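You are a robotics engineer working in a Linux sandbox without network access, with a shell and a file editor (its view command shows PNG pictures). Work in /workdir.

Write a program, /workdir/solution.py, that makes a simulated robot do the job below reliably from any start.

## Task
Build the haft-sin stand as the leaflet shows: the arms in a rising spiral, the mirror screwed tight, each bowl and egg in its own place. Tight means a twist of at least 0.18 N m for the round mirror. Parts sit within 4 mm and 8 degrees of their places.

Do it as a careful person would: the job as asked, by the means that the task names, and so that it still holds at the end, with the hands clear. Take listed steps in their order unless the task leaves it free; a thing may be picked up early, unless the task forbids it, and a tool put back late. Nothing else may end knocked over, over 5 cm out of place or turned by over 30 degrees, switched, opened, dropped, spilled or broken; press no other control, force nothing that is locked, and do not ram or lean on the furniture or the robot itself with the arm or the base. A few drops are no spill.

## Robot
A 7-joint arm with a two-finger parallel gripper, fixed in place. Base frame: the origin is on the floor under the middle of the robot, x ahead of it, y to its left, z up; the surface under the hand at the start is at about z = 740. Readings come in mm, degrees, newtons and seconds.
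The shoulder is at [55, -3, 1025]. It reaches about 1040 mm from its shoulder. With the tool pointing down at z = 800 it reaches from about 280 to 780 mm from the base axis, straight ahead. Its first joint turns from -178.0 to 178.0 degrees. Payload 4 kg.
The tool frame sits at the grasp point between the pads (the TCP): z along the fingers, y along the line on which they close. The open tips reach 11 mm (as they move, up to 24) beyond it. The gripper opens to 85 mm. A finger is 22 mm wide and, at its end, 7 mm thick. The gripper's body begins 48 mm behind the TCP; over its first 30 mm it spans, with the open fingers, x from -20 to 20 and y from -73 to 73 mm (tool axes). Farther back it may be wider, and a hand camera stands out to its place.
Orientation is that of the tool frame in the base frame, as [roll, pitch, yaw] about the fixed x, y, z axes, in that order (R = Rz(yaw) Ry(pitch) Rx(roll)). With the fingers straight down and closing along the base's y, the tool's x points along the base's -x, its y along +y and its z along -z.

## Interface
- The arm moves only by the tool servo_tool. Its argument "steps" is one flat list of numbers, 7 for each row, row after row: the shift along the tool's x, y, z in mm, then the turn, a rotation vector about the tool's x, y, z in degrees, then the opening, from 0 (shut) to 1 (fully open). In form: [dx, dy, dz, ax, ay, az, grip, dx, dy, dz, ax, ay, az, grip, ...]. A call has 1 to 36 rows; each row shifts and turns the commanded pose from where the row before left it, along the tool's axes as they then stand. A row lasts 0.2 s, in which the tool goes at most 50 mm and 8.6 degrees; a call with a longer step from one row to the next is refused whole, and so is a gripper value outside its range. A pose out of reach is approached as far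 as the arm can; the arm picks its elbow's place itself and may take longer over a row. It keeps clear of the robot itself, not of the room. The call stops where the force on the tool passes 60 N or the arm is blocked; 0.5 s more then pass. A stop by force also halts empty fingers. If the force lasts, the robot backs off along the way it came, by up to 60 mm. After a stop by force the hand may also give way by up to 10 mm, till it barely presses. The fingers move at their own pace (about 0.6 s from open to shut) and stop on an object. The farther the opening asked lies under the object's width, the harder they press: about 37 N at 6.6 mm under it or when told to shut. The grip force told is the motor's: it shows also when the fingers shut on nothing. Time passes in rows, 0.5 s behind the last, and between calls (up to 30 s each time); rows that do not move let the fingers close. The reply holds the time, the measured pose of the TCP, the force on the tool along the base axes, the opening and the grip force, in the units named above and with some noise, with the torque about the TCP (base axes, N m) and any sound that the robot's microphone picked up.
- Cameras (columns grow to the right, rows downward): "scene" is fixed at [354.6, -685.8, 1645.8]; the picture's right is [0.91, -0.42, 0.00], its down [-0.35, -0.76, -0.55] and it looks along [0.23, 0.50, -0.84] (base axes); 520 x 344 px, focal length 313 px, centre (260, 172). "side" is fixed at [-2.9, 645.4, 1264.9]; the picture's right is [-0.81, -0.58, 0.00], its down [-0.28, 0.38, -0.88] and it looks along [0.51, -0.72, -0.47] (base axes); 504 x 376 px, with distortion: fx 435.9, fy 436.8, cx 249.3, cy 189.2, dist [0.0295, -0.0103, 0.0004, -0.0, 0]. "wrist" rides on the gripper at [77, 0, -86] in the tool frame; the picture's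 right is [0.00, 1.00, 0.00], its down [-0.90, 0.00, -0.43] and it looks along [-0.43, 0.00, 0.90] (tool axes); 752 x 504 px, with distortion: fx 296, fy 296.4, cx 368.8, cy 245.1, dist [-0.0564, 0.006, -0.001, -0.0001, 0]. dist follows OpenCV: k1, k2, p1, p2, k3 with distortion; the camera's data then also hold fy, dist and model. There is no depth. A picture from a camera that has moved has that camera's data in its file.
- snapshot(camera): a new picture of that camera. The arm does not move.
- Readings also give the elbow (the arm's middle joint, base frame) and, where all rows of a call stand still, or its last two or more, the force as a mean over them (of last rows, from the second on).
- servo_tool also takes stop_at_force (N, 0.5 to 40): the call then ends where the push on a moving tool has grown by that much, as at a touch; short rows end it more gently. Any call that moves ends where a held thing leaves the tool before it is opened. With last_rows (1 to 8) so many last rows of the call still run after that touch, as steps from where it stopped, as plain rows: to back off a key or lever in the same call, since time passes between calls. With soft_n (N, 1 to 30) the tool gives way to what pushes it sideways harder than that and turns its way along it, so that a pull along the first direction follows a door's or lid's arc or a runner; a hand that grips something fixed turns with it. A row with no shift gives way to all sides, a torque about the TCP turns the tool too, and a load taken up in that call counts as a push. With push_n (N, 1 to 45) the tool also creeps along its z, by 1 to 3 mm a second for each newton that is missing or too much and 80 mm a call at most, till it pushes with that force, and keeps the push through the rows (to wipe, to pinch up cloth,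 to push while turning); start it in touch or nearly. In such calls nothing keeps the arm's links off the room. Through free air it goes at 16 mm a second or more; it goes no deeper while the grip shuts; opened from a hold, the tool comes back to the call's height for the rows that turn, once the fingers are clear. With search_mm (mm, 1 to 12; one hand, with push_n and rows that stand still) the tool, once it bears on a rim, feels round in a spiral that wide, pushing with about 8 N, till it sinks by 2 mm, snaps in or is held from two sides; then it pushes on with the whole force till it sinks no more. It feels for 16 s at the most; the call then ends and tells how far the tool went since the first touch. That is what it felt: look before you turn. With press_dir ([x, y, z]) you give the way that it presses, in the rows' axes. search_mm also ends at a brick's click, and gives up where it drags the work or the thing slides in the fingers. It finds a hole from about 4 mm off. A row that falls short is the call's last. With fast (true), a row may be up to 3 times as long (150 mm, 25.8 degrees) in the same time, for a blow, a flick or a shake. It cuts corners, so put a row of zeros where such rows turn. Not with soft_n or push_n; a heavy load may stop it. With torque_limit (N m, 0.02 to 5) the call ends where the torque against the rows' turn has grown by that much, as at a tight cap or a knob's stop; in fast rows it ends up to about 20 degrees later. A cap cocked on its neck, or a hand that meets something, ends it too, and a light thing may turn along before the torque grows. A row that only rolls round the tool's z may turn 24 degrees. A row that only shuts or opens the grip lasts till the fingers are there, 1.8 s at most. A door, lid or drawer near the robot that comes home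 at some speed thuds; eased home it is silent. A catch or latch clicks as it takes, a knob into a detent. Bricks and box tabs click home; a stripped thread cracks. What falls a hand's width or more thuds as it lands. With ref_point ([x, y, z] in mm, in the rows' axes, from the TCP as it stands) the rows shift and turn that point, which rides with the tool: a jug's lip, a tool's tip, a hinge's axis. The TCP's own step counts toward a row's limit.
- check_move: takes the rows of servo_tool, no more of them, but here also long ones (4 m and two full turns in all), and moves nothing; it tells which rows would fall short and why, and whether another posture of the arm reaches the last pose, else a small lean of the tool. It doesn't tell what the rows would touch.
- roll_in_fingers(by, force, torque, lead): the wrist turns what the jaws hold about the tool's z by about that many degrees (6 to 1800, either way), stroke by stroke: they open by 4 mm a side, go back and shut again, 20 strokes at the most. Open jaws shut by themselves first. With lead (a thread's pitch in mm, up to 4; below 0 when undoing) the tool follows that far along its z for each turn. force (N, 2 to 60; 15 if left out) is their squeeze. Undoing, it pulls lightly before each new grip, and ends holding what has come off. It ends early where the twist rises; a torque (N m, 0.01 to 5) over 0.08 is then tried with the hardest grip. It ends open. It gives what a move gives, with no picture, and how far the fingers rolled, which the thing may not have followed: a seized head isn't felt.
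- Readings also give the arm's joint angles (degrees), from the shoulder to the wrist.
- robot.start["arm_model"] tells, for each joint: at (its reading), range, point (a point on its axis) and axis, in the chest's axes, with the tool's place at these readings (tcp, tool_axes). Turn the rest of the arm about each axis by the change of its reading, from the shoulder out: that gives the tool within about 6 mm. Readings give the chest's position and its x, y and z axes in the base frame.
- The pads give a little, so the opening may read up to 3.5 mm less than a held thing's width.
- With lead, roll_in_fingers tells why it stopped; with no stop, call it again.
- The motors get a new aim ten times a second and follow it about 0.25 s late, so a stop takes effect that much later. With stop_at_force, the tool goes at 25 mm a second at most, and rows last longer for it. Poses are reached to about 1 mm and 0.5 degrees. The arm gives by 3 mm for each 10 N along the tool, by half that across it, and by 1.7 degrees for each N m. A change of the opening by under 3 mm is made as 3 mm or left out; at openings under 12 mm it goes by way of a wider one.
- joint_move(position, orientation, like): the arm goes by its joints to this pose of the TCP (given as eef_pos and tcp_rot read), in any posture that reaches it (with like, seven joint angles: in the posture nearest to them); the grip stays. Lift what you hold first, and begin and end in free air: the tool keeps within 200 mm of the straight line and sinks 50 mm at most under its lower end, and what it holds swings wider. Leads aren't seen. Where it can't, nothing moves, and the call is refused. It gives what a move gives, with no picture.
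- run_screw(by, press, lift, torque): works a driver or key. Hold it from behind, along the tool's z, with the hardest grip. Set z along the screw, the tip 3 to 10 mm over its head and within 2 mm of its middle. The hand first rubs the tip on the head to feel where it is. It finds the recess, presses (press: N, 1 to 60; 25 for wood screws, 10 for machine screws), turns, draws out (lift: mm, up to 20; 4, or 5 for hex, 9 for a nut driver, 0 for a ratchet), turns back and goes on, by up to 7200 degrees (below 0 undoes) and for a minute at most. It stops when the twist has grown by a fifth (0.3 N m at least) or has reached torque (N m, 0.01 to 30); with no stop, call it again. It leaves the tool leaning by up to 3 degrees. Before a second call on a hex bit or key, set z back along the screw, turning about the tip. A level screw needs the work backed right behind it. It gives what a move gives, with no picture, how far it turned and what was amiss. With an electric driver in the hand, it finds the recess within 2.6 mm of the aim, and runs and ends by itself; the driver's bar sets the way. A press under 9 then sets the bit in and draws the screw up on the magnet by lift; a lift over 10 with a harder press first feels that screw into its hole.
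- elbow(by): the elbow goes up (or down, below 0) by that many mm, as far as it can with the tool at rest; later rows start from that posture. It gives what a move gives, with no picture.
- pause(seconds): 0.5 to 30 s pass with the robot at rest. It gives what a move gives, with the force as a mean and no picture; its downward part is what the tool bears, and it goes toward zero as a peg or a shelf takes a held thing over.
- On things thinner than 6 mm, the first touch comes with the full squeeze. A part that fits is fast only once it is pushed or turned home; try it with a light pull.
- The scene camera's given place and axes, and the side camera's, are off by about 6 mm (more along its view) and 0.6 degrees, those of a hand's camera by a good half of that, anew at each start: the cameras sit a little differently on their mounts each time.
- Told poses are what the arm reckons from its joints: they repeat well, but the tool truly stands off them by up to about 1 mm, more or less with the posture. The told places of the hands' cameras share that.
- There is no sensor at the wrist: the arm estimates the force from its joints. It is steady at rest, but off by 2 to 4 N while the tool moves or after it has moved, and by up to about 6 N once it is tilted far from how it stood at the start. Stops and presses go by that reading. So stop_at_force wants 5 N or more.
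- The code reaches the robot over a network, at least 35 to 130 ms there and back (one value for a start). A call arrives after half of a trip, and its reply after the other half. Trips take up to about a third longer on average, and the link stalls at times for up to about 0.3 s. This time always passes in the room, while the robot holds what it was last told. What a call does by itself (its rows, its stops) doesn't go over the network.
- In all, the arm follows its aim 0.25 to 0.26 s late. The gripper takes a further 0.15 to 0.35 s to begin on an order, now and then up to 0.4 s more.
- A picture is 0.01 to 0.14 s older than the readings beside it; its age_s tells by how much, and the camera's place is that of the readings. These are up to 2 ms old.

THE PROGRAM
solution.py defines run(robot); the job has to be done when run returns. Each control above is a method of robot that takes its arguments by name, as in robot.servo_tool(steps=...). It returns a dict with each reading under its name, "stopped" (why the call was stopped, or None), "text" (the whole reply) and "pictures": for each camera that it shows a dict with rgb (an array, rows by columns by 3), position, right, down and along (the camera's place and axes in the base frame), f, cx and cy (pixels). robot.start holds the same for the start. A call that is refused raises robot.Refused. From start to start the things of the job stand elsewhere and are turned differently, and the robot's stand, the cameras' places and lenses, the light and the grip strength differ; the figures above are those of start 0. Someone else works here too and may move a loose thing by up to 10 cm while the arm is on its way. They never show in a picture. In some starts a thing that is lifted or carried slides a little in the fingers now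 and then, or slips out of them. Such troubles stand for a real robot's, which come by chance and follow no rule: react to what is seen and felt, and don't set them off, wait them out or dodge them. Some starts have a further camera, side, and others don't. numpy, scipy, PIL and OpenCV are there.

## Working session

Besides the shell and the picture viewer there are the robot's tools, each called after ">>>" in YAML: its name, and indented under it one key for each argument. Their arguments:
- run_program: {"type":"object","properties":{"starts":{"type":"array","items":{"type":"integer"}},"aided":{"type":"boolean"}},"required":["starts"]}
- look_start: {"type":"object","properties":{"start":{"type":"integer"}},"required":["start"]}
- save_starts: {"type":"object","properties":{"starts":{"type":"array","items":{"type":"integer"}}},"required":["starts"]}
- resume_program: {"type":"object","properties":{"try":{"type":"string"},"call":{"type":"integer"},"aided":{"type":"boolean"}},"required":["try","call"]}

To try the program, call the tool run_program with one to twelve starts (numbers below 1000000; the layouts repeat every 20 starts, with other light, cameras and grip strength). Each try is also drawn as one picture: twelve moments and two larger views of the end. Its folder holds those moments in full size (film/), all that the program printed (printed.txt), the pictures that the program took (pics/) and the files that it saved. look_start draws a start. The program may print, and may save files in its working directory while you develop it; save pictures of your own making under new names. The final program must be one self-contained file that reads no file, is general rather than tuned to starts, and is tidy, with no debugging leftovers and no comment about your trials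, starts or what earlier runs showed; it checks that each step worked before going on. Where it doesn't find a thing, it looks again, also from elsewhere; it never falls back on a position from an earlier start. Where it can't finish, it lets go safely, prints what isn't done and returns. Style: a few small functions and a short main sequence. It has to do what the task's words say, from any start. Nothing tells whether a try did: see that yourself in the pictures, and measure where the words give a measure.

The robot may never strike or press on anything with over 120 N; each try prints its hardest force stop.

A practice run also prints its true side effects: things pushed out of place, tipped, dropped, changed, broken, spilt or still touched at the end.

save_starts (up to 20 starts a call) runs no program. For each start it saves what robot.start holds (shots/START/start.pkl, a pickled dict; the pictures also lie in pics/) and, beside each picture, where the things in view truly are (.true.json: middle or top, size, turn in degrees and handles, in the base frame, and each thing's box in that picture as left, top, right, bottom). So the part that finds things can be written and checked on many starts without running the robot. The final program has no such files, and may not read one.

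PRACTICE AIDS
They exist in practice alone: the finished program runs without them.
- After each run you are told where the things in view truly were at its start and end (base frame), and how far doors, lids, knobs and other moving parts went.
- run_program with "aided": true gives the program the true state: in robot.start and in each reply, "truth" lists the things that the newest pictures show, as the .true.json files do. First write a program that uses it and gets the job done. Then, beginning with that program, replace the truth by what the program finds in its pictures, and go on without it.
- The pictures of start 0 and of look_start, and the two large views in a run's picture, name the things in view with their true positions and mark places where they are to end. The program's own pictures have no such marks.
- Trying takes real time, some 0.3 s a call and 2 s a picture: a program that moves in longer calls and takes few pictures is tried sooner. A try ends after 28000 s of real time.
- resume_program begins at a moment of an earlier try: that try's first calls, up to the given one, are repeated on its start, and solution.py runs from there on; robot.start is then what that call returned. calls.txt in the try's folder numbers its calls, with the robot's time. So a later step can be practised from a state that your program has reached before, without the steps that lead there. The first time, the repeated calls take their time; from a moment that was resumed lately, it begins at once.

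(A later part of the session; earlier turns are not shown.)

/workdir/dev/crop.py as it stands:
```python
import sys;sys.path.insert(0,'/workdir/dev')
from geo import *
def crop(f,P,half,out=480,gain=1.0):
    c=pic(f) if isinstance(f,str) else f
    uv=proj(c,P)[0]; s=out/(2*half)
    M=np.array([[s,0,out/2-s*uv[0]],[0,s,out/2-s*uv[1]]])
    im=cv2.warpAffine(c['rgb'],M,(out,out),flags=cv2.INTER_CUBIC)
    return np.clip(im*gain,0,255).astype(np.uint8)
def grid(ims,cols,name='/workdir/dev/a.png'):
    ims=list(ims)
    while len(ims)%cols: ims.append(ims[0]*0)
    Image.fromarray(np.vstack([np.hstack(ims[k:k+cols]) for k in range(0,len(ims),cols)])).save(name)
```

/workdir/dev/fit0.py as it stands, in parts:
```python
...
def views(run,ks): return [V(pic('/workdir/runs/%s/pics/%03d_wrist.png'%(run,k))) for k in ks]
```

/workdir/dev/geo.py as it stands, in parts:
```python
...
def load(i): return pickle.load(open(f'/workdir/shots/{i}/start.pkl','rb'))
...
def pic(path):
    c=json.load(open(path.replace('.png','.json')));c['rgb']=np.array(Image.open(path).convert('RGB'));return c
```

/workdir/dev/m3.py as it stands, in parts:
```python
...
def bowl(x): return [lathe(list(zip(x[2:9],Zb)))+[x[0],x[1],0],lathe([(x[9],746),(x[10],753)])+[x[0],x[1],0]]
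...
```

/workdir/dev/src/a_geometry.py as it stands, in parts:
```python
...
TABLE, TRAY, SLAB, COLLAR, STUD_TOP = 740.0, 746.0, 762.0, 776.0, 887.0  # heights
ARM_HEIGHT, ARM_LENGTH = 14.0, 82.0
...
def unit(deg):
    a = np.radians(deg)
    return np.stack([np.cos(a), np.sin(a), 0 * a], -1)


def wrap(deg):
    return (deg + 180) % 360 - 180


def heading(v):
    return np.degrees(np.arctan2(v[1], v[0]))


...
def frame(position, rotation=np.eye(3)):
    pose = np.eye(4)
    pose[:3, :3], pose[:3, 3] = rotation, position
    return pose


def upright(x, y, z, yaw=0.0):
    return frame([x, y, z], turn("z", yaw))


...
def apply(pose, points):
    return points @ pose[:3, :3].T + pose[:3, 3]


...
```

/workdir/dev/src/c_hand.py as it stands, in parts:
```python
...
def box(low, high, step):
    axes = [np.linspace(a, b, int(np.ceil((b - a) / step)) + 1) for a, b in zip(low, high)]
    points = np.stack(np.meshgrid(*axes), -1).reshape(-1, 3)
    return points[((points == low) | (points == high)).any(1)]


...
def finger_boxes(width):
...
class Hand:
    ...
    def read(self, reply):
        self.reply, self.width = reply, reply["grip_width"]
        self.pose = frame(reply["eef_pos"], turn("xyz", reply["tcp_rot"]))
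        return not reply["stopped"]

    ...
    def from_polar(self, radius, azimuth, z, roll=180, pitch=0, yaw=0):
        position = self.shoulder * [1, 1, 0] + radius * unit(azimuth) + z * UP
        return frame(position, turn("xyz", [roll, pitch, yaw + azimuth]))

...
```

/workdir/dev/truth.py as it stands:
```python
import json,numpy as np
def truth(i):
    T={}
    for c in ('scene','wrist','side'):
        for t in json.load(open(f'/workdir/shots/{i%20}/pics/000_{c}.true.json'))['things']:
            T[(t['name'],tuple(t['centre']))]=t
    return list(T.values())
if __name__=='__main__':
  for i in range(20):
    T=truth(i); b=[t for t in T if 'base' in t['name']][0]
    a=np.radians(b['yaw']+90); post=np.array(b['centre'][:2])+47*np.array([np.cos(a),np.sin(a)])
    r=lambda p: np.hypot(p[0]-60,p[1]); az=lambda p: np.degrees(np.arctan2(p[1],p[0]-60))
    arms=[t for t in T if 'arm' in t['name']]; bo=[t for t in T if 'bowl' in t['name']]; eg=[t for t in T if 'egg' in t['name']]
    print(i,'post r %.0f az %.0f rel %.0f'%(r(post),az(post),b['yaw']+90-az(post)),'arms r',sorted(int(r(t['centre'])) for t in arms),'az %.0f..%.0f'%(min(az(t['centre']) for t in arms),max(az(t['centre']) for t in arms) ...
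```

View /workdir/dev/a.png

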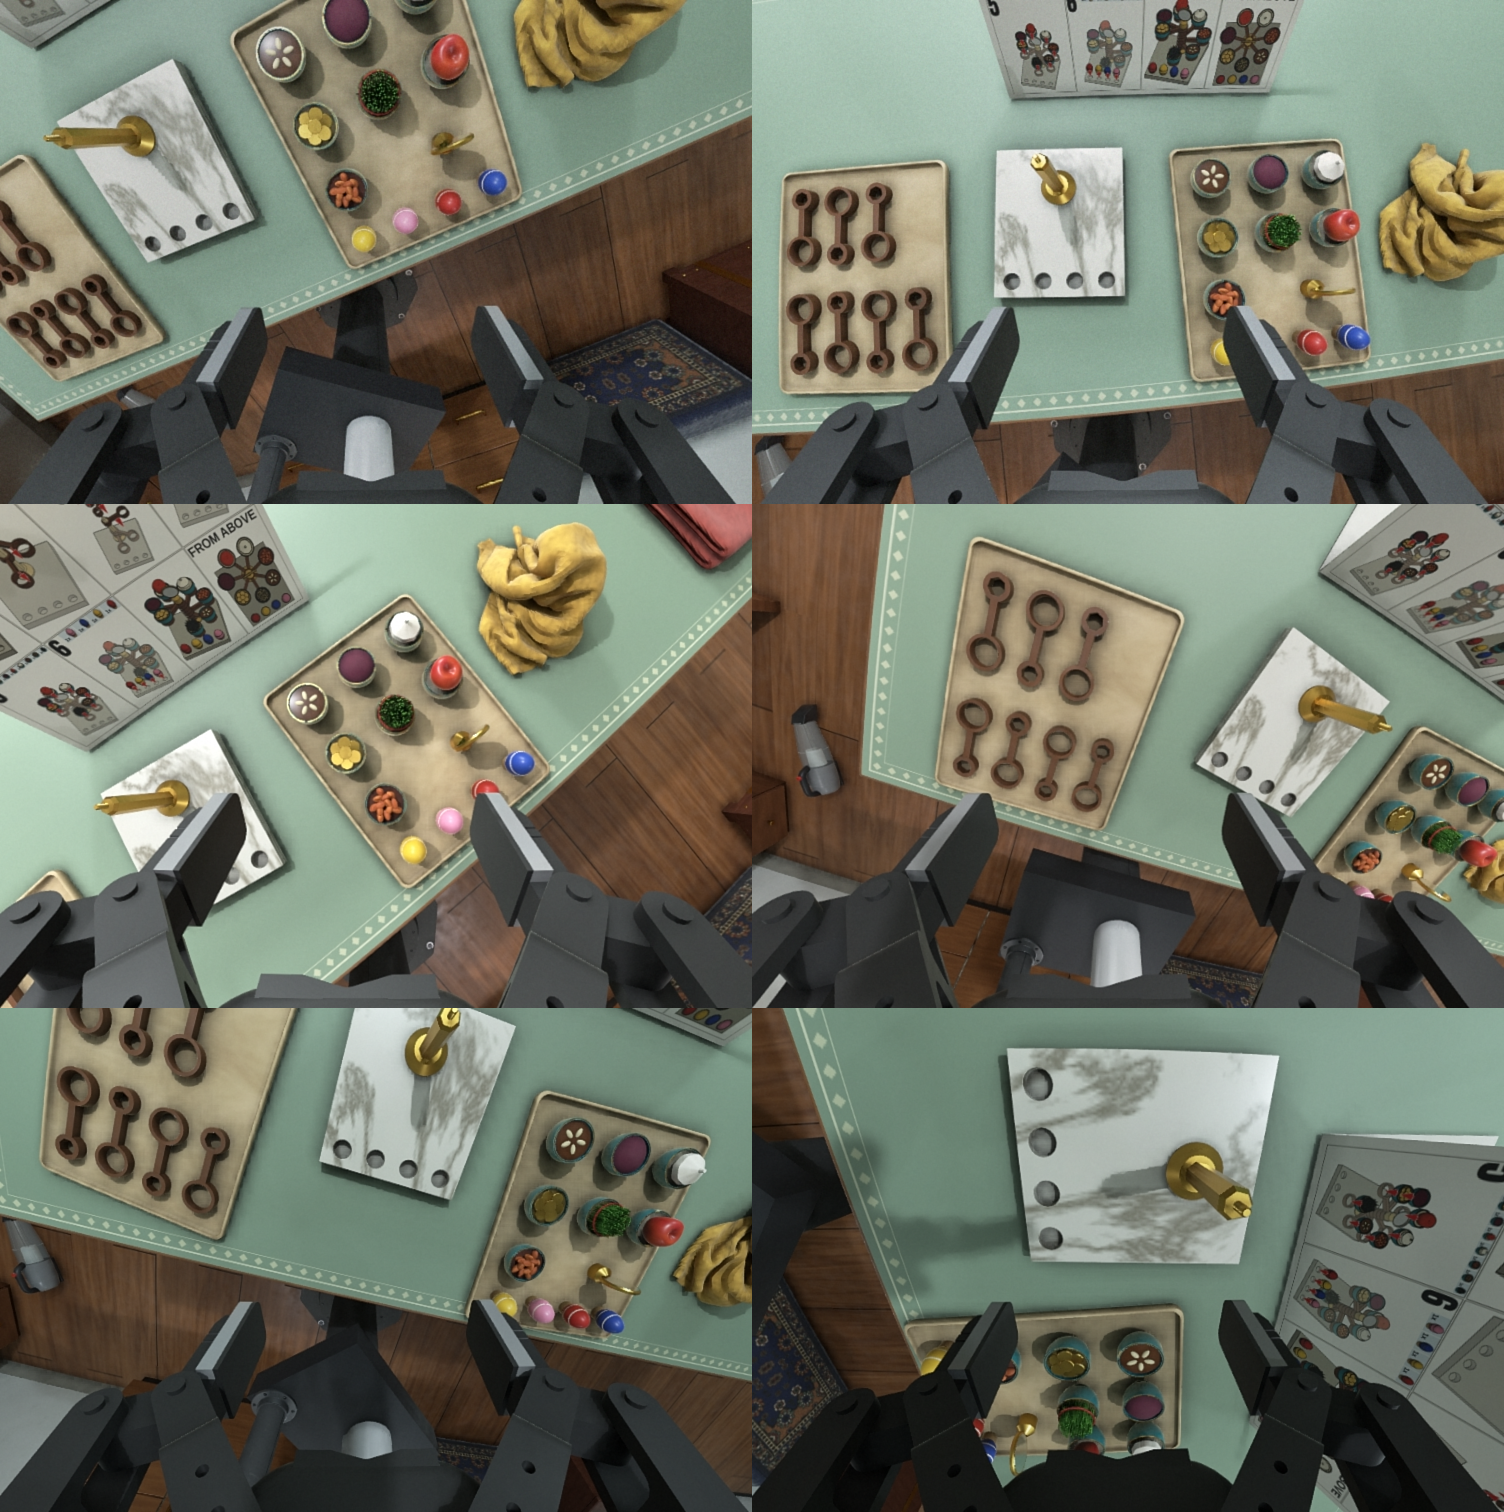

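```bash
cd /workdir/dev; python m3.py; head -c 600 ../shots/0/pics/000_scene.true.json; ls ../runs/023_start41/pics | head -12
```

```text
med 0.23 [ 404.45 -449.95   95.47  797.81   26.93    2.94   13.85  764.22]
med 0.29 [ 318.68 -306.75    7.71   14.95   14.7    16.     17.81   15.8    15.54
   14.06    8.8     5.      6.35   10.82   12.2 ]
med 0.26 [ 478.64 -300.22   20.46   23.24   25.     27.97   28.01   27.79   26.39
   16.07   17.54]
{"time_s": 0.0, "things": [{"name": "marble base", "centre": [578.0, -100.0, 814.0], "size": [190.0, 220.0, 147.0], "yaw": -88.0, "tilt": 0, "foot_top_z": [740.0, 887.0], "box": [207, 127, 287, 192]}, {"name": "ring arm", "centre": [412.0, 252.0, 753.0], "size": [124.0, 47.0, 14.0], "yaw": 180.0, "tilt": 0, "foot_top_z": [746.0, 760.0], "box": [156, 97, 187, 114]}, {"name": "ring arm", "centre": [410.0, 189.0, 753.0], "size": [124.0, 47.0, 14.0], "yaw": 0.0, "tilt": 0, "foot_top_z": [746.0, 760.0], "box": [160, 108, 192, 125]}, {"name": "ring arm", "centre": [412.0, 126.0, 753.0], "size": [124000_scene.json
000_scene.png
000_side.json
000_side.png
000_wrist.json
000_wrist.png
011_wrist.json
011_wrist.png
014_wrist.json
014_wrist.png
018_wrist.json
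018_wrist.png
```

View /workdir/dev/a.png

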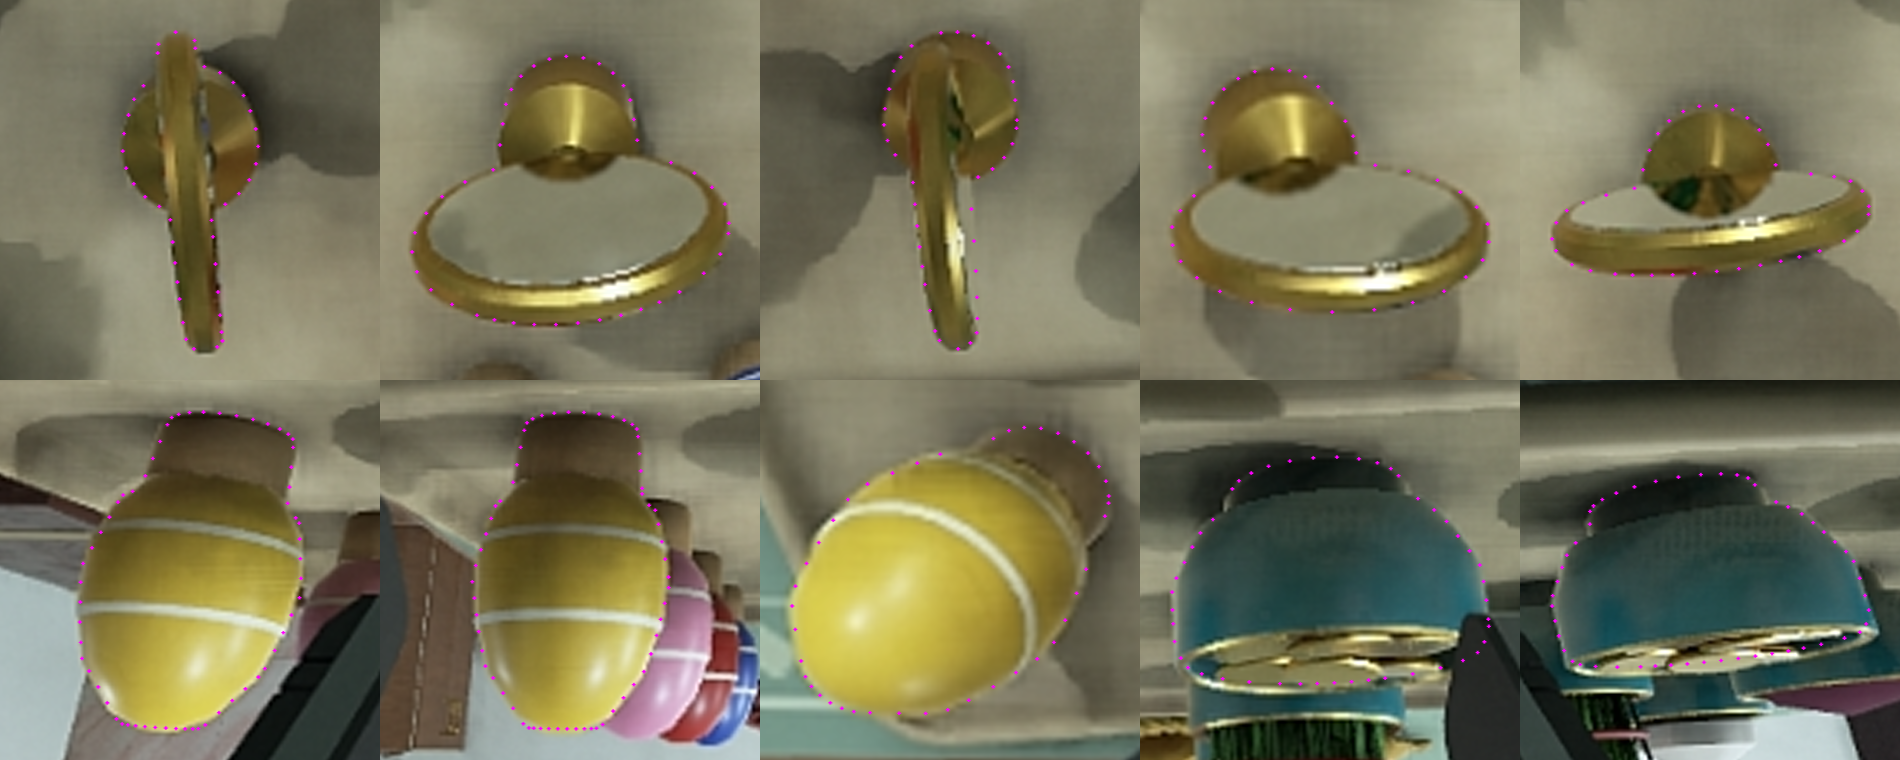

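```bash
cd /workdir/dev/src; mv c_hand.py b_hand.py; cat > c_parts.py <<'E'


# ---------------------------------------------------------------- the parts

@dataclass(eq=False)
class Shape:
    edges: np.ndarray  # points, normals and, along creases, tangents
    solids: list       # upright cylinders that enclose it: x, y, radius, bottom, top
    circles: list      # level circles by which it is spotted: x, y, z, radius
    turns: range       # the headings at which it looks different
    floor: float = TRAY


@dataclass(eq=False)
class Part:
    name: str
    shape: Shape
    pose: np.ndarray
    placed: bool = False

    def solids(self):
        local = np.array(self.shape.solids, float)
        foot = apply(self.pose, local[:, [0, 1, 3]])
        return np.c_[foot[:, :2], local[:, 2], foot[:, 2], foot[:, 2] + local[:, 4] - local[:, 3]]


def crease(points, normals=UP):
    """A sharp edge along the points, seen where the face with these normals is."""
    return np.stack([points, normals + 0 * points, np.gradient(points, axis=0)])


def line(start, end, normal=UP):
    return crease(np.linspace(start, end, int(norm(np.subtract(end, start))) + 1), np.array(normal))


def circle(x, y, z, radius, wall=0, gap=None):
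    """A level edge seen from above, or from outside (wall 1) or inside (-1), with a gap for the bar."""
    out = unit(np.linspace(0, 360, int(7 * radius)))
    edge = crease([x, y, z] + radius * out, wall * out if wall else UP)
    return edge if gap is None else edge[:, out @ unit(gap) < np.cos(6.5 / radius)]


def lathe(radii, heights):
    """A smooth surface of revolution."""
    length = np.r_[0, np.cumsum(np.hypot(np.diff(radii), np.diff(heights)))]
    r, z = (np.interp(np.arange(0, length[-1], 0.8), length, v)[:, None, None] for v in (radii, heights))
    out = unit(np.arange(0, 360, 3))
    normals = (np.gradient(z, axis=0) * out - np.gradient(r, axis=0) * UP).reshape(-1, 3)
    points = (r * out + z * UP).reshape(-1, 3)
    return np.stack([points, normals / norm(normals, axis=1, keepdims=True), 0 * points])


def polygon(corners):
    return [line(a, b)[:, 2:-2] for a, b in zip(corners, np.roll(corners, -1, 0))]


def base_shape():
    holes = [(HOLE_ROW, y, 22, 12.5) for y in EGG_HOLES.values()]
    edges = polygon([(-60, -95, 22), (160, -95, 22), (160, 95, 22), (-60, 95, 22)])
    edges += [circle(*hole) for hole in holes] + [circle(0, 0, 22, 26)]
    solids = [(0, 0, 26, 22, 36), (0, 0, 11, 36, 133), (0, 0, 3, 133, 147)]
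    return Shape(np.hstack(edges), solids, [(0, 0, 22, 26)] + holes, range(0, 360, 2), TABLE)


def arm_shape():
    edges = polygon(11.3 * unit((np.arange(7) + 0.5) * 360 / 7) + 14 * UP)
    edges += [circle(ARM_LENGTH, 0, 14, 18.2), circle(ARM_LENGTH, 0, 0, 18.2, -1)]
    for z, wall in (14, 0), (0, 1):
        edges += [circle(0, 0, z, 17, wall, 0), circle(ARM_LENGTH, 0, z, 23.5, wall, 180)]
        edges += [line((19, y, z), (57, y, z), (0, y, 0) if wall else UP) for y in (-5, 5)]
    solids = [(0, 0, 17, 0, 14), (ARM_LENGTH, 0, 23.5, 0, 14)] + [(x, 0, 5.5, 0, 14) for x in range(20, 60, 6)]
    return Shape(np.hstack(edges), solids, [(ARM_LENGTH, 0, 14, 21)], range(0, 360, 3))


def mirror_shape():
    t = np.radians(np.arange(-90, 91, 10))
    frame_ring = lathe(24 + 3 * np.cos(t), 3 * np.sin(t))[..., [0, 2, 1]]
    frame_ring[0] += 52 * UP
    edges = [frame_ring, lathe([14, 14], [0, 18]), circle(0, 0, 18, 14), circle(0, 0, 0, 14, 1)]
    solids = [(0, 0, 14, 0, 28)] + [(x, 0, 5, 28, 52 + np.sqrt(28 ** 2 - x ** 2)) for x in range(-24, 25, 6)]
    return Shape(np.hstack(edges), solids, [(0, 0, 18, 14)], range(0, 180, 5))


def bowl_shape(height):
    edges = [lathe([20.5, 23.2, 25.6, 27.3, 28, 27.9, 27.6], [7, 10, 14, 19, 24, 29, 32]),
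             circle(0, 0, 32, 27.4), circle(0, 0, 0, 16, 1)[:, :0]]
    return Shape(np.hstack(edges), [(0, 0, 28, 0, 33), (0, 0, 22, 33, height)], [(0, 0, 32, 27.4)], range(1))


def egg_shape():
    t = np.radians(np.arange(45, 181, 5))
    edges = lathe(17.3 * np.sin(t) * (1 + 0.1 * np.cos(t)), 31.5 - 23.5 * np.cos(t))
    return Shape(edges, [(0, 0, 17.5, 0, 45), (0, 0, 12, 45, 55)], [(0, 0, 30, 17.5)], range(1))


BASE, ARM, MIRROR, BOWL, EGG = base_shape(), arm_shape(), mirror_shape(), bowl_shape(61), egg_shape()
E
cat > d_vision.py <<'E'


# ---------------------------------------------------------------- seeing

def sample(image, pixels):
    """The image at pixels given as column + 1j * row."""
    at = np.atleast_2d(pixels)
    values = cv2.remap(image, at.real.astype(np.float32), at.imag.astype(np.float32), cv2.INTER_LINEAR)
    return values.reshape(pixels.shape + image.shape[2:])


def edge_field(lab):
    """For each pixel the doubled angle of its edge's normal, as a vector that fades where there is no edge."""
    gx, gy = (cv2.Sobel(lab, -1, *order, scale=1 / 8) for order in ((1, 0), (0, 1)))
    xx, yy, xy = (gx * gx).sum(2), (gy * gy).sum(2), (gx * gy).sum(2)
    return np.dstack([xx - yy, 2 * xy]) / (xx + yy + 2.5)[..., None]


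class View:
    """One picture of the wrist camera, with the hand masked out."""

    def __init__(self, eye, picture, tool, width):
        self.eye, self.lens, self.tool = eye, picture, tool
        axes = Rotation.from_matrix(np.array([picture[k] for k in ("right", "down", "along")]).T)
        self.told = frame(picture["position"], axes.as_matrix())
        lab = cv2.cvtColor(np.float32(picture["rgb"]) / 255, cv2.COLOR_RGB2Lab)
        self.lab = cv2.GaussianBlur(lab * np.float32([0.6, 1, 1]), (0, 0), 0.6)
        self.field = edge_field(self.lab)
        self.free = np.zeros(lab.shape[:2], np.uint8)
        self.free[5:-5, 5:-5] = 1
        for points in finger_boxes(round(width)) + [box([-20, -40, -75], [20, 40, -48], 80)]:
            self.cover(apply(tool, points))

    @property
    def pose(self):
        return self.told @ self.eye.mount

    def project(self, points):
        pose, lens = self.pose, self.lens
        q = (points - pose[:3, 3]) @ pose[:3, :3]
        w = (q[..., 0] + 1j * q[..., 1]) / np.maximum(q[..., 2], 0.2 * norm(q, axis=-1))
        k1, k2, p1, p2, k3 = lens.get("dist", [0] * 5)
        rr = abs(w) ** 2
        w = w * (1 + rr * (k1 + rr * (k2 + rr * k3))) + 2 * (p2 + 1j * p1) * rr + (p2 - 1j * p1) * w ** 2
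        return lens["f"] * w.real + lens["cx"] - 0.5 + 1j * (lens.get("fy", lens["f"]) * w.imag + lens["cy"] - 0.5)

    def cover(self, points):
        pixels = self.project(points)
        cv2.fillConvexPoly(self.free, cv2.convexHull(np.int32(np.c_[pixels.real, pixels.imag])), 0)

    def outline(self, shape, pose):
        """The shape's points that show as edges, with their pixels and their normals in the picture."""
        points, normals, tangents = shape.edges
        sight = points - apply(inv(pose), self.pose[:3, 3])
        facing = (normals * sight).sum(1) / norm(sight, axis=1)
        sharp = tangents.any(1)
        keep = np.where(sharp, facing < 0, abs(facing) < 0.05)
        tangents = np.where(sharp[keep, None], tangents[keep], np.cross(normals[keep], sight[keep]) / 500)
        points = points[keep]
        pixels, ahead = self.project(apply(pose, np.array([points, points + 0.2 * tangents])))
        keep = np.unique(pixels.real // 2.5 + 1j * (pixels.imag // 2.5), return_index=True)[1]
        keep = keep[sample(self.free, pixels[keep]) > 0]
        return points[keep], pixels[keep], 1j * np.exp(1j * np.angle(ahead - pixels))[keep]

    def match(self, shape, pose, reach):
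        """The outline's points, the edges found for them within reach pixels, and their normals."""
        points, pixels, normals = self.outline(shape, pose)
        if not len(points):
            return points, pixels, normals
        offsets = np.arange(-reach - 1, reach + 1.01, 0.25)
        profile = sample(self.lab, pixels[:, None] + offsets * normals[:, None])
        slope, offsets = norm(profile[:, 4:] - profile[:, :-4], axis=2), offsets[2:-2]
        best = (slope * np.exp(-0.5 * (offsets / reach) ** 2)).argmax(1)
        slope = slope * (abs(offsets - offsets[best, None]) < 1.1)
        weight = np.maximum(slope - 0.7 * slope.max(1, keepdims=True), 1e-9)
        shift = weight @ offsets / weight.sum(1)
        keep = (slope.max(1) > 2) & (abs(shift) < reach)
        return points[keep], (pixels + shift * normals)[keep], normals[keep]


def support(views, shape, pose):
    """How well the pictures' edges follow the outline: near 0 for chance, 1 at best."""
    scores = [np.zeros(10)]
    for view in views:
        _, pixels, normals = view.outline(shape, pose)
        if len(pixels):
            scores.append((sample(view.field, pixels) @ [1, -1j] * normals ** 2).real)
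    return np.concatenate(scores).mean()


def nudge(change):
    return frame(change[:3], Rotation.from_rotvec(change[3:], degrees=True).as_matrix())


LEVEL = (10, 10, 0, 0, 0, 10)


def fit(views, shape, pose, play=LEVEL, reaches=(4, 2.5, 1.5), mount=False):
    """The pose that lays the outline on the pictures' edges.

    play: the expected errors along and about the part's axes. With mount, the camera's is fitted too.
    """
    eye, scale = views[0].eye, np.r_[play, mount * np.array([4, 4, 4, 0.6, 0.6, 0.6])]
    first_mount, x = eye.mount, np.zeros(np.count_nonzero(scale))

    def posed(x):
        change = np.zeros(12)
        change[scale > 0] = x * scale[scale > 0]
        if mount:
            eye.mount = first_mount @ nudge(change[6:])
        return pose @ nudge(change[:6])

    def misses(x):
        guess = posed(x)
        return np.concatenate([0.5 * x] + [((view.project(apply(guess, points)) - found) / normals).real
                                           for view, (points, found, normals) in zip(views, matches)])

    for reach in reaches:
        matches = [view.match(shape, posed(x), reach) for view in views]
        x = least_squares(misses, x, loss="cauchy", f_scale=reach / 4, xtol=1e-3, ftol=1e-4, max_nfev=15).x
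    return posed(x)


def showing(views, point, count=3):
    """The views that show a point best: unhidden, from near and from above."""
    def cost(view):
        ray = view.pose[:3, 3] - point
        return norm(ray) ** 3 / ray[2] ** 2
    around = point + 25 * unit(np.arange(0, 360, 60))
    return sorted((v for v in views if sample(v.free, v.project(around)).all()), key=cost)[:count]


def circle_centres(views, z, radius, count, step=1.5):
    """The likeliest centres of level circles of this radius at this height."""
    eyes = np.array([view.pose[:2, 3] for view in views])
    xs, ys = (np.arange(low - 420, high + 420, step) for low, high in zip(eyes.min(0), eyes.max(0)))
    grid = np.stack(np.meshgrid(xs, ys, [z]), -1)[:, :, 0]
    total, weights = 0, 0.1
    for view in views:
        pixels, ray = view.project(grid), view.pose[:3, 3] - grid
        weight = sample(view.free, pixels) * (ray[..., 2] / norm(ray, axis=2)) ** 4
        total = total + weight[..., None] * edge_field(sample(view.lab, pixels))
        weights = weights + weight
    field = np.float32(total / weights[..., None])
    span = step * np.arange(-radius // step - 3, radius // step + 5)
    w = span + 1j * span[:, None]
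    kernel = np.exp(2j * np.angle(w) - 0.5 * ((abs(w) - radius) / 1.5) ** 2)
    score = cv2.filter2D(field[..., 0], -1, kernel.real) + cv2.filter2D(field[..., 1], -1, kernel.imag)
    peaks = score == cv2.dilate(score, np.ones((15, 15)))
    return grid[peaks][np.argsort(-score[peaks])[:count]]


def search(views, shape, count):
    """Poses at which the shape may be, each with its support, the best first."""
    found = []
    for *spot, radius in shape.circles:
        for centre in circle_centres(views, shape.floor + spot[2], radius, count):
            near = showing(views, centre)
            if near:
                poses = [upright(*centre, yaw) @ frame(-np.array(spot)) for yaw in shape.turns]
                pose = fit(near, shape, max(poses, key=lambda p: support(near, shape, p)))
                found.append((support(near, shape, pose), pose))
    return sorted(found, key=lambda item: -item[0])
E
python - <<'E'
p='a_geometry.py'; s=open(p).read()
s=s.replace('''UP = np''','''HOLE_ROW, EGG_HOLES = 137.0, {"yellow": -23, "blue": 23, "red": -69, "pink": 69}
UP = np''')
open(p,'w').write(s)
E
cd /workdir/dev; cat > lib.py <<'E'
import sys,glob,json,time; sys.path.insert(0,'/workdir/dev')
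for f in sorted(glob.glob('/workdir/dev/src/*.py')): exec(compile(open(f).read(),f,'exec'))
from geo import pic
from crop import grid
from truth import truth
np.set_printoptions(precision=2,suppress=True,linewidth=160)
class Eye0: 
    def __init__(s,e=None): s.mount=np.eye(4) if e is None else nudge(np.array(e))
CAM=frame([77,0,-86],Rotation.from_matrix(np.array([[0,1,0],[-.9026,0,-.4305],[-.4305,0,.9026]]).T).as_matrix())
def view(eye,f,width=85):
    c=pic(f); told=frame(c['position'],Rotation.from_matrix(np.array([c['right'],c['down'],c['along']]).T).as_matrix())
    return View(eye,c,told@inv(CAM),width)
def files(run): return sorted(glob.glob(f'/workdir/runs/{run}/pics/*wrist.png'),key=lambda f:int(f.split('/')[-1].split('_')[0]))
def draw(v,shape,pose,out=380,half=None):
    _,px,_=v.outline(shape,pose); 
    if not len(px): return np.zeros((out,out,3),np.uint8)
    uv=np.c_[px.real,px.imag]; c=(uv.min(0)+uv.max(0))/2; half=half or (uv.max(0)-uv.min(0)).max()*.65; s=out/(2*half)
    im=cv2.warpAffine(v.lens['rgb'],np.array([[s,0,out/2-s*c[0]],[0,s,out/2-s*c[1]]]),(out,out),flags=cv2.INTER_CUBIC)
    for q in (uv-c)*s+out/2: cv2.circle(im,(int(q[0]*16),int(q[1]*16)),16,(255,0,255),-1,cv2.LINE_AA,4)
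    return im
def xyyaw(p): return np.array([*p[:3,3],heading(p[:3,0])])
def six(p): return np.r_[p[:3,3],Rotation.from_matrix(p[:3,:3]).as_rotvec(degrees=True)]
E
cat > v1.py <<'E'
from lib import *
s=int(sys.argv[1]); eye=Eye0(); V=[view(eye,f) for f in files(f'023_start{s}')[1:]]
T=truth(s)
t=time.time(); f=search(V[:9],BASE,5); print('base',time.time()-t,[(round(a,2),xyyaw(p)) for a,p in f[:6]])
b=f[0][1]; near=V[9:]
t=time.time(); b=fit(near,BASE,b,reaches=(10,6,4,2.5,1.5,1.5),mount=True); print(time.time()-t,xyyaw(b),six(eye.mount),support(near,BASE,b))
bt=[t for t in T if 'base' in t['name']][0]; print('truth',np.array(bt['centre'][:2])+50*unit(bt['yaw']+90)[:2],bt['yaw']-90)
for name,sh,n in (('arm',ARM,14),('bowl',BOWL,14),('egg',EGG,20),('mirror',MIRROR,20)):
    t=time.time(); f=search(V[:9],sh,n); print(name,round(time.time()-t,1))
    for a,p in f[:9]:
        c=apply(p,np.array([44.25*(name=='arm'),0,0])); q=min(T,key=lambda t:norm(np.array(t['centre'][:2])-c[:2]))
        print('  %.2f'%a,xyyaw(p),q['name'],c[:2]-q['centre'][:2],round(wrap(heading(p[:3,0])-q['yaw']),1) if name=='arm' else '')
im=V[3].lens['rgb'].copy(); im[V[3].free==0,0]=200
cv2.imwrite('a.png',im[...,::-1])
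E
python v1.py 40
```

```text
base 36.275455951690674 [(np.float64(0.88), array([ 629.89,  -96.81,  740.  , -177.67])), (np.float64(0.86), array([ 629.92,  -96.55,  740.  , -177.65])), (np.float64(0.86), array([ 629.91,  -96.55,  740.  , -177.65])), (np.float64(0.84), array([ 629.73,  -96.58,  740.  , -177.6 ])), (np.float64(0.84), array([ 629.73,  -96.58,  740.  , -177.59])), (np.float64(0.37), array([ 631.59, -143.29,  740.  , -177.8 ]))]
0.3080117702484131 [ 628.94  -98.63  740.   -177.94] [ 0.52 -0.07 -1.5  -0.1   0.15  0.35] 0.9116407885926516
truth [627.97 -98.26] -178.0
arm 6.8
  0.75 [621.25 187.34 746.   179.68] ring arm [ 1.   -0.41] -0.3
  0.74 [457.06 251.6  746.   179.68] ring arm [ 0.81 -0.15] -0.3
  0.74 [366.75 188.85 746.    -0.29] ring arm [ 1.   -0.38] -0.3
  0.74 [367.41 315.28 746.    -0.33] ring arm [1.66 0.03] -0.3
  0.72 [621.47 314.01 746.   179.73] ring arm [ 0.22 -0.78] -0.3
  0.71 [531.44 251.36 746.    -0.27] ring arm [ 1.69 -0.84] -0.3
  0.69 [456.91 125.36 746.   179.79] ring arm [ 0.66 -0.48] -0.2
  0.28 [ 377.73 -355.54  746.    137.84] small bowl of senjed berries [-46.07 -17.84] -137.2
  0.26 [ 399.65 -450.93  746.   -143.16] red painted egg [ 34.24 -45.46] -58.2
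bowl 4.1
  0.73 [ 565.43 -291.58  746.    -46.88] small bowl of samanu pudding [-0.57  0.42] 
  0.70 [ 574.54 -379.25  746.    -13.79] small bowl of sumac [ 0.54 -1.25] 
  0.65 [ 391.72 -308.28  746.     11.36] small bowl of senjed berries [ 0.72 -0.28] 
  0.63 [ 477.99 -301.07  746.    -54.73] small bowl of coins [-1.01 -1.07] 
  0.63 [ 583.11 -464.71  746.    -33.53] small bowl of garlic [ 1.11 -0.71] 
  0.57 [ 488.22 -387.16  746.     12.2 ] small bowl of wheat sprouts [ 1.22 -1.16] 
  0.52 [ 496.52 -473.56  746.    -48.  ] small bowl of apple [ 1.52 -1.56] 
  0.40 [628.67 -98.79 746.    13.81] marble base [50.67  1.21] 
  0.39 [ 307.82 -306.42  746.     -3.26] small bowl of senjed berries [-83.18   1.58] 
egg 4.7
  0.88 [ 336.82 -495.44  746.    -19.12] red painted egg [  6.82 -63.44] 
  0.85 [ 325.12 -369.63  746.     -8.43] red painted egg [-4.88 62.37] 
  0.83 [ 319.87 -306.59  746.      6.4 ] small bowl of senjed berries [-71.13   1.41] 
  0.80 [ 330.78 -432.46  746.    -20.25] red painted egg [ 0.78 -0.46] 
  0.52 [382.8  132.31 746.    -0.42] ring arm [-29.2    6.31] 
  0.51 [ 585.69 -471.89  746.     -0.16] small bowl of garlic [ 3.69 -7.89] 
  0.48 [449.41 193.34 746.     0.75] ring arm [39.41  4.34] 
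  0.47 [ 482.36 -307.72  746.      2.47] small bowl of coins [ 3.36 -7.72] 
  0.45 [ 581.96 -384.18  746.      1.29] small bowl of sumac [ 7.96 -6.18] 
mirror 6.9
  0.61 [ 404.67 -450.01  746.     95.4 ] red painted egg [ 74.67 -18.01] 
  0.37 [ 333.22 -497.93  746.     17.25] red painted egg [  3.22 -65.93] 
  0.36 [365.99 186.91 746.    69.19] ring arm [-44.01  -2.09] 
  0.35 [365.15 313.1  746.    77.79] ring arm [-44.85  -1.9 ] 
  0.32 [623.35 315.66 746.    78.19] ring arm [46.35  0.66] 
  0.32 [ 327.53 -431.68  746.   -171.01] red painted egg [-2.47  0.32] 
  0.31 [619.05 184.17 746.   115.45] ring arm [43.05 -3.83] 
  0.31 [458.76 121.65 746.   112.49] ring arm [46.76 -4.35] 
  0.31 [525.92 252.09 746.   112.66] ring arm [-48.08   0.09] 
```

```bash
cd /workdir/dev; python - <<'E'
p='src/c_parts.py'; s=open(p).read()
s=s.replace("[(0, 0, 22, 26)] + holes, range(0, 360, 2)","[(0, 0, 22, 26), holes[-1]], range(0, 360, 3)")
s=s.replace(""",
             circle(0, 0, 32, 27.4), circle(0, 0, 0, 16, 1)[:, :0]]""",""", circle(0, 0, 32, 27.4)]""")
open(p,'w').write(s)
p='src/d_vision.py'; s=open(p).read()
s+='''

def colour(views, pose):
    """The colour of an egg, or of what is in a bowl."""
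    spots = apply(pose, np.vstack([r * unit(np.arange(0, 360, 15)) for r in (5, 9, 12)]) + 37 * UP)
    return np.median(np.vstack([sample(v.lab, v.project(spots)) for v in showing(views, spots.mean(0))]), 0)
'''
open(p,'w').write(s)
E
cat > v2.py <<'E'
from lib import *
import pickle
for s in map(int,sys.argv[1:]):
    eye=Eye0(); V=[view(eye,f) for f in files(f'023_start{s}')[1:]]
    T=truth(s); t0=time.time()
    f=search(V[:9],BASE,6); b=f[0][1]; near=V[9:]
    b=fit(near,BASE,b,reaches=(10,6,4,2.5,1.5,1.5),mount=True)
    bt=[t for t in T if 'base' in t['name']][0]
    print(s,'base',np.round([a for a,p in f[:3]],2),xyyaw(b)[[0,1,3]]-[*(np.array(bt['centre'][:2])+50*unit(bt['yaw']+90)[:2]),wrap(bt['yaw']-90)],six(eye.mount),round(support(near,BASE,b),2))
    out={'mount':eye.mount,'base':b}
    for name,sh,n,m in (('arm',ARM,14,7),('bowl',BOWL,14,7),('egg',EGG,20,4),('mirror',MIRROR,24,1)):
        f=search(V[:9],sh,n); e=[]; out[name]=[p for a,p in f[:m]]
        for a,p in f[:m]:
            c=apply(p,np.array([44.25*(name=='arm'),0,0])); q=min(T,key=lambda t:norm(np.array(t['centre'][:2])-c[:2])); e.append(norm(c[:2]-q['centre'][:2]))
            if name in('bowl','egg'): print('COL',q['name'].split(' of ')[-1].replace(' ','_') if name=='bowl' else 'egg',*colour(V[:9],p).round())
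        print('  ',name,np.round([a for a,p in f[:m+2]],2),np.round(e,1) if m==7 else '')
    pickle.dump(out,open(f'/workdir/dev/found{s}.pkl','wb')); print('   t',round(time.time()-t0))
E
export OMP_NUM_THREADS=1; (python v2.py 40 41 42 44 > o1.txt &  python v2.py 45 48 51 54 > o2.txt; wait); cat o1.txt o2.txt | grep -v COL; cat o1.txt o2.txt | grep COL | sort -k2,2 -k4,4n | awk '{a[$2]=a[$2]" ("$3+0","$4+0","$5+0")"} END{for(k in a) print k,a[k]}'
```

```text
40 base [0.88 0.84 0.36] [ 0.97 -0.37  0.06] [ 0.52 -0.07 -1.5  -0.1   0.16  0.35] 0.91
   arm [0.75 0.75 0.74 0.74 0.72 0.71 0.7  0.27 0.26] [1.1 0.8 1.7 1.1 0.8 1.9 0.8]
   bowl [0.72 0.7  0.64 0.62 0.61 0.57 0.54 0.42 0.39] [0.7 1.3 1.1 1.4 1.4 1.8 2.1]
   egg [0.88 0.85 0.83 0.8  0.51 0.5 ] 
   mirror [0.61 0.37 0.35] 
   t 31
41 base [0.72 0.72 0.34] [ 0.8  -0.77 -0.42] [-0.25 -4.55  1.03 -0.07  0.12  0.29] 0.91
   arm [0.8  0.77 0.76 0.76 0.76 0.75 0.75 0.46 0.45] [0.9 1.  0.8 0.8 0.9 0.6 0.8]
   bowl [0.73 0.73 0.72 0.71 0.55 0.53 0.53 0.42 0.37] [3.  1.  1.4 1.5 1.8 2.1 2.7]
   egg [0.89 0.85 0.84 0.81 0.45 0.42] 
   mirror [0.6  0.42 0.38] 
   t 33
42 base [0.83 0.61 0.28] [1.13 0.45 0.12] [ 2.84  0.6  -1.65 -0.13  0.08 -0.03] 0.9
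   arm [0.78 0.76 0.76 0.75 0.75 0.74 0.74 0.41 0.4 ] [1.7 1.4 2.3 2.2 0.7 0.8 2. ]
   bowl [0.73 0.71 0.7  0.7  0.66 0.54 0.53 0.45 0.41] [1.1 2.5 2.  1.9 2.  0.3 1.4]
   egg [0.89 0.83 0.75 0.73 0.46 0.46] 
   mirror [0.61 0.51 0.4 ] 
   t 35
44 base [0.26 0.22 0.19] [-275.29   63.92 -183.43] [-3.89 15.41 -1.46  1.81 -0.8   4.03] 0.13
   arm [0.26 0.26 0.24 0.23 0.22 0.19 0.16 0.16 0.16] [ 25.4  29.7  18.9 221.2 604.8 269.3  59.8]
   bowl [0.41 0.37 0.36 0.35 0.29 0.29 0.28 0.27 0.25] [ 12.   12.2   5.4 627.9 186.9 180.9  18.4]
   egg [0.44 0.38 0.35 0.35 0.33 0.33] 
   mirror [0.31 0.25 0.25] 
   t 34
45 base [0.87 0.82 0.39] [-0.72  0.74  0.03] [-0.88 -0.75 -2.    0.27 -0.13 -0.23] 0.89
   arm [0.73 0.71 0.67 0.66 0.66 0.6  0.56 0.41 0.3 ] [0.8 1.4 0.5 0.9 0.3 0.6 1.8]
   bowl [0.68 0.66 0.63 0.6  0.57 0.5  0.5  0.37 0.36] [0.7 0.8 1.6 0.9 3.  2.7 2.6]
   egg [0.88 0.84 0.83 0.8  0.45 0.42] 
   mirror [0.51 0.39 0.37] 
   t 32
48 base [0.88 0.88 0.37] [1.15 0.72 0.34] [ 1.08  1.11 -0.63  0.21  0.21  0.6 ] 0.91
   arm [0.78 0.77 0.74 0.73 0.72 0.72 0.62 0.45 0.38] [1.6 2.2 1.1 1.8 1.5 1.1 3.2]
   bowl [0.74 0.73 0.71 0.71 0.58 0.56 0.54 0.4  0.38] [2.1 1.5 1.6 2.4 1.6 2.5 3.4]
   egg [0.88 0.83 0.82 0.81 0.49 0.49] 
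   mirror [0.56 0.4  0.37] 
   t 32
51 base [0.83 0.78 0.32] [ 1.14 -1.01 -0.11] [ 3.06  2.38  2.2   0.14  0.13 -0.55] 0.89
   arm [0.72 0.69 0.68 0.68 0.68 0.66 0.64 0.43 0.43] [0.3 0.8 0.9 1.1 1.2 1.2 1.3]
   bowl [0.66 0.66 0.66 0.63 0.53 0.52 0.51 0.46 0.37] [2.4 2.7 1.5 1.5 0.8 2.7 1.9]
   egg [0.88 0.82 0.8  0.79 0.48 0.45] 
   mirror [0.54 0.42 0.4 ] 
   t 36
54 base [0.8 0.8 0.4] [ 1.34  0.44 -0.23] [-2.01  1.09  5.06 -0.   -0.06 -0.1 ] 0.89
   arm [0.67 0.67 0.66 0.66 0.65 0.65 0.59 0.46 0.42] [2.2 1.7 0.9 0.9 1.8 1.  1. ]
   bowl [0.7  0.68 0.67 0.66 0.54 0.51 0.49 0.36 0.33] [0.9 1.3 1.4 1.7 2.2 4.7 3.4]
   egg [0.89 0.85 0.84 0.83 0.42 0.4 ] 
   mirror [0.56 0.43 0.37] 
   t 36
ring_arm  (19,0,-1)
apple  (22,34,24) (22,35,24) (24,36,26) (25,36,27) (26,38,27) (27,40,29) (28,40,27)
wheat_sprouts  (11,-16,15) (12,-16,15) (12,-16,16) (11,-15,15) (10,-14,14) (7,-12,11) (8,-12,11)
samanu_pudding  (27,0,13) (25,1,13) (30,1,14) (30,1,15) (31,1,13) (33,1,13) (38,1,9) (39,1,10)
garlic  (55,-4,1) (45,-3,2) (47,-3,4) (54,-3,48) (46,-2,6) (54,-2,49) (49,-1,1) (49,-1,2) (51,-1,3)
coins  (29,-2,36) (29,-1,36) (29,-1,36) (40,-1,42) (28,0,16) (32,0,40) (36,0,38) (34,1,40)
senjed_berries  (28,7,15) (23,21,27) (23,21,27) (25,23,30) (27,23,27) (27,23,28) (26,24,29) (27,24,30) (30,24,32)
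egg  (54,-10,65) (43,-6,55) (42,-5,54) (45,-5,55) (42,-4,54) (44,-4,53) (46,-4,57) (54,-2,49) (35,1,17) (23,2,14) (29,2,14) (20,14,-41) (17,15,-42) (19,17,-45) (23,17,-46) (22,18,-47) (21,19,-47) (24,19,-52) (38,23,-2) (34,25,-5) (39,26,-8) (41,26,-6) (39,27,-7) (40,27,-5) (49,29,-10) (18,36,21) (19,38,22) (21,39,25) (23,39,23) (23,41,23) (24,42,25) (25,44,26)
sumac  (15,17,-2) (16,17,-2) (17,18,1) (17,19,-3) (18,19,-2) (19,19,-3) (20,20,-2)
```

```bash
cd /workdir/dev; cat > v3.py <<'E'
from lib import *
import pickle
s=54; o=pickle.load(open(f'found{s}.pkl','rb')); eye=Eye0(); eye.mount=o['mount']; V=[view(eye,f) for f in files(f'023_start{s}')[1:]]
ims=[]
for p in o['bowl'][1:]:
    vs=showing(V[:9],p[:3,3]+[0,0,30],2); ims+=[draw(v,BOWL,p,300,26) for v in vs]
ims+=[draw(v,MIRROR,o['mirror'][0],300) for v in showing(V[:9],o['mirror'][0][:3,3],2)]
ims+=[draw(v,ARM,o['arm'][0],300) for v in showing(V[:9],o['arm'][0][:3,3],2)]
ims+=[draw(v,BASE,o['base'],300) for v in V[10:12]]
grid(ims,6)
E
python v3.py
```

```text
(no output)
```

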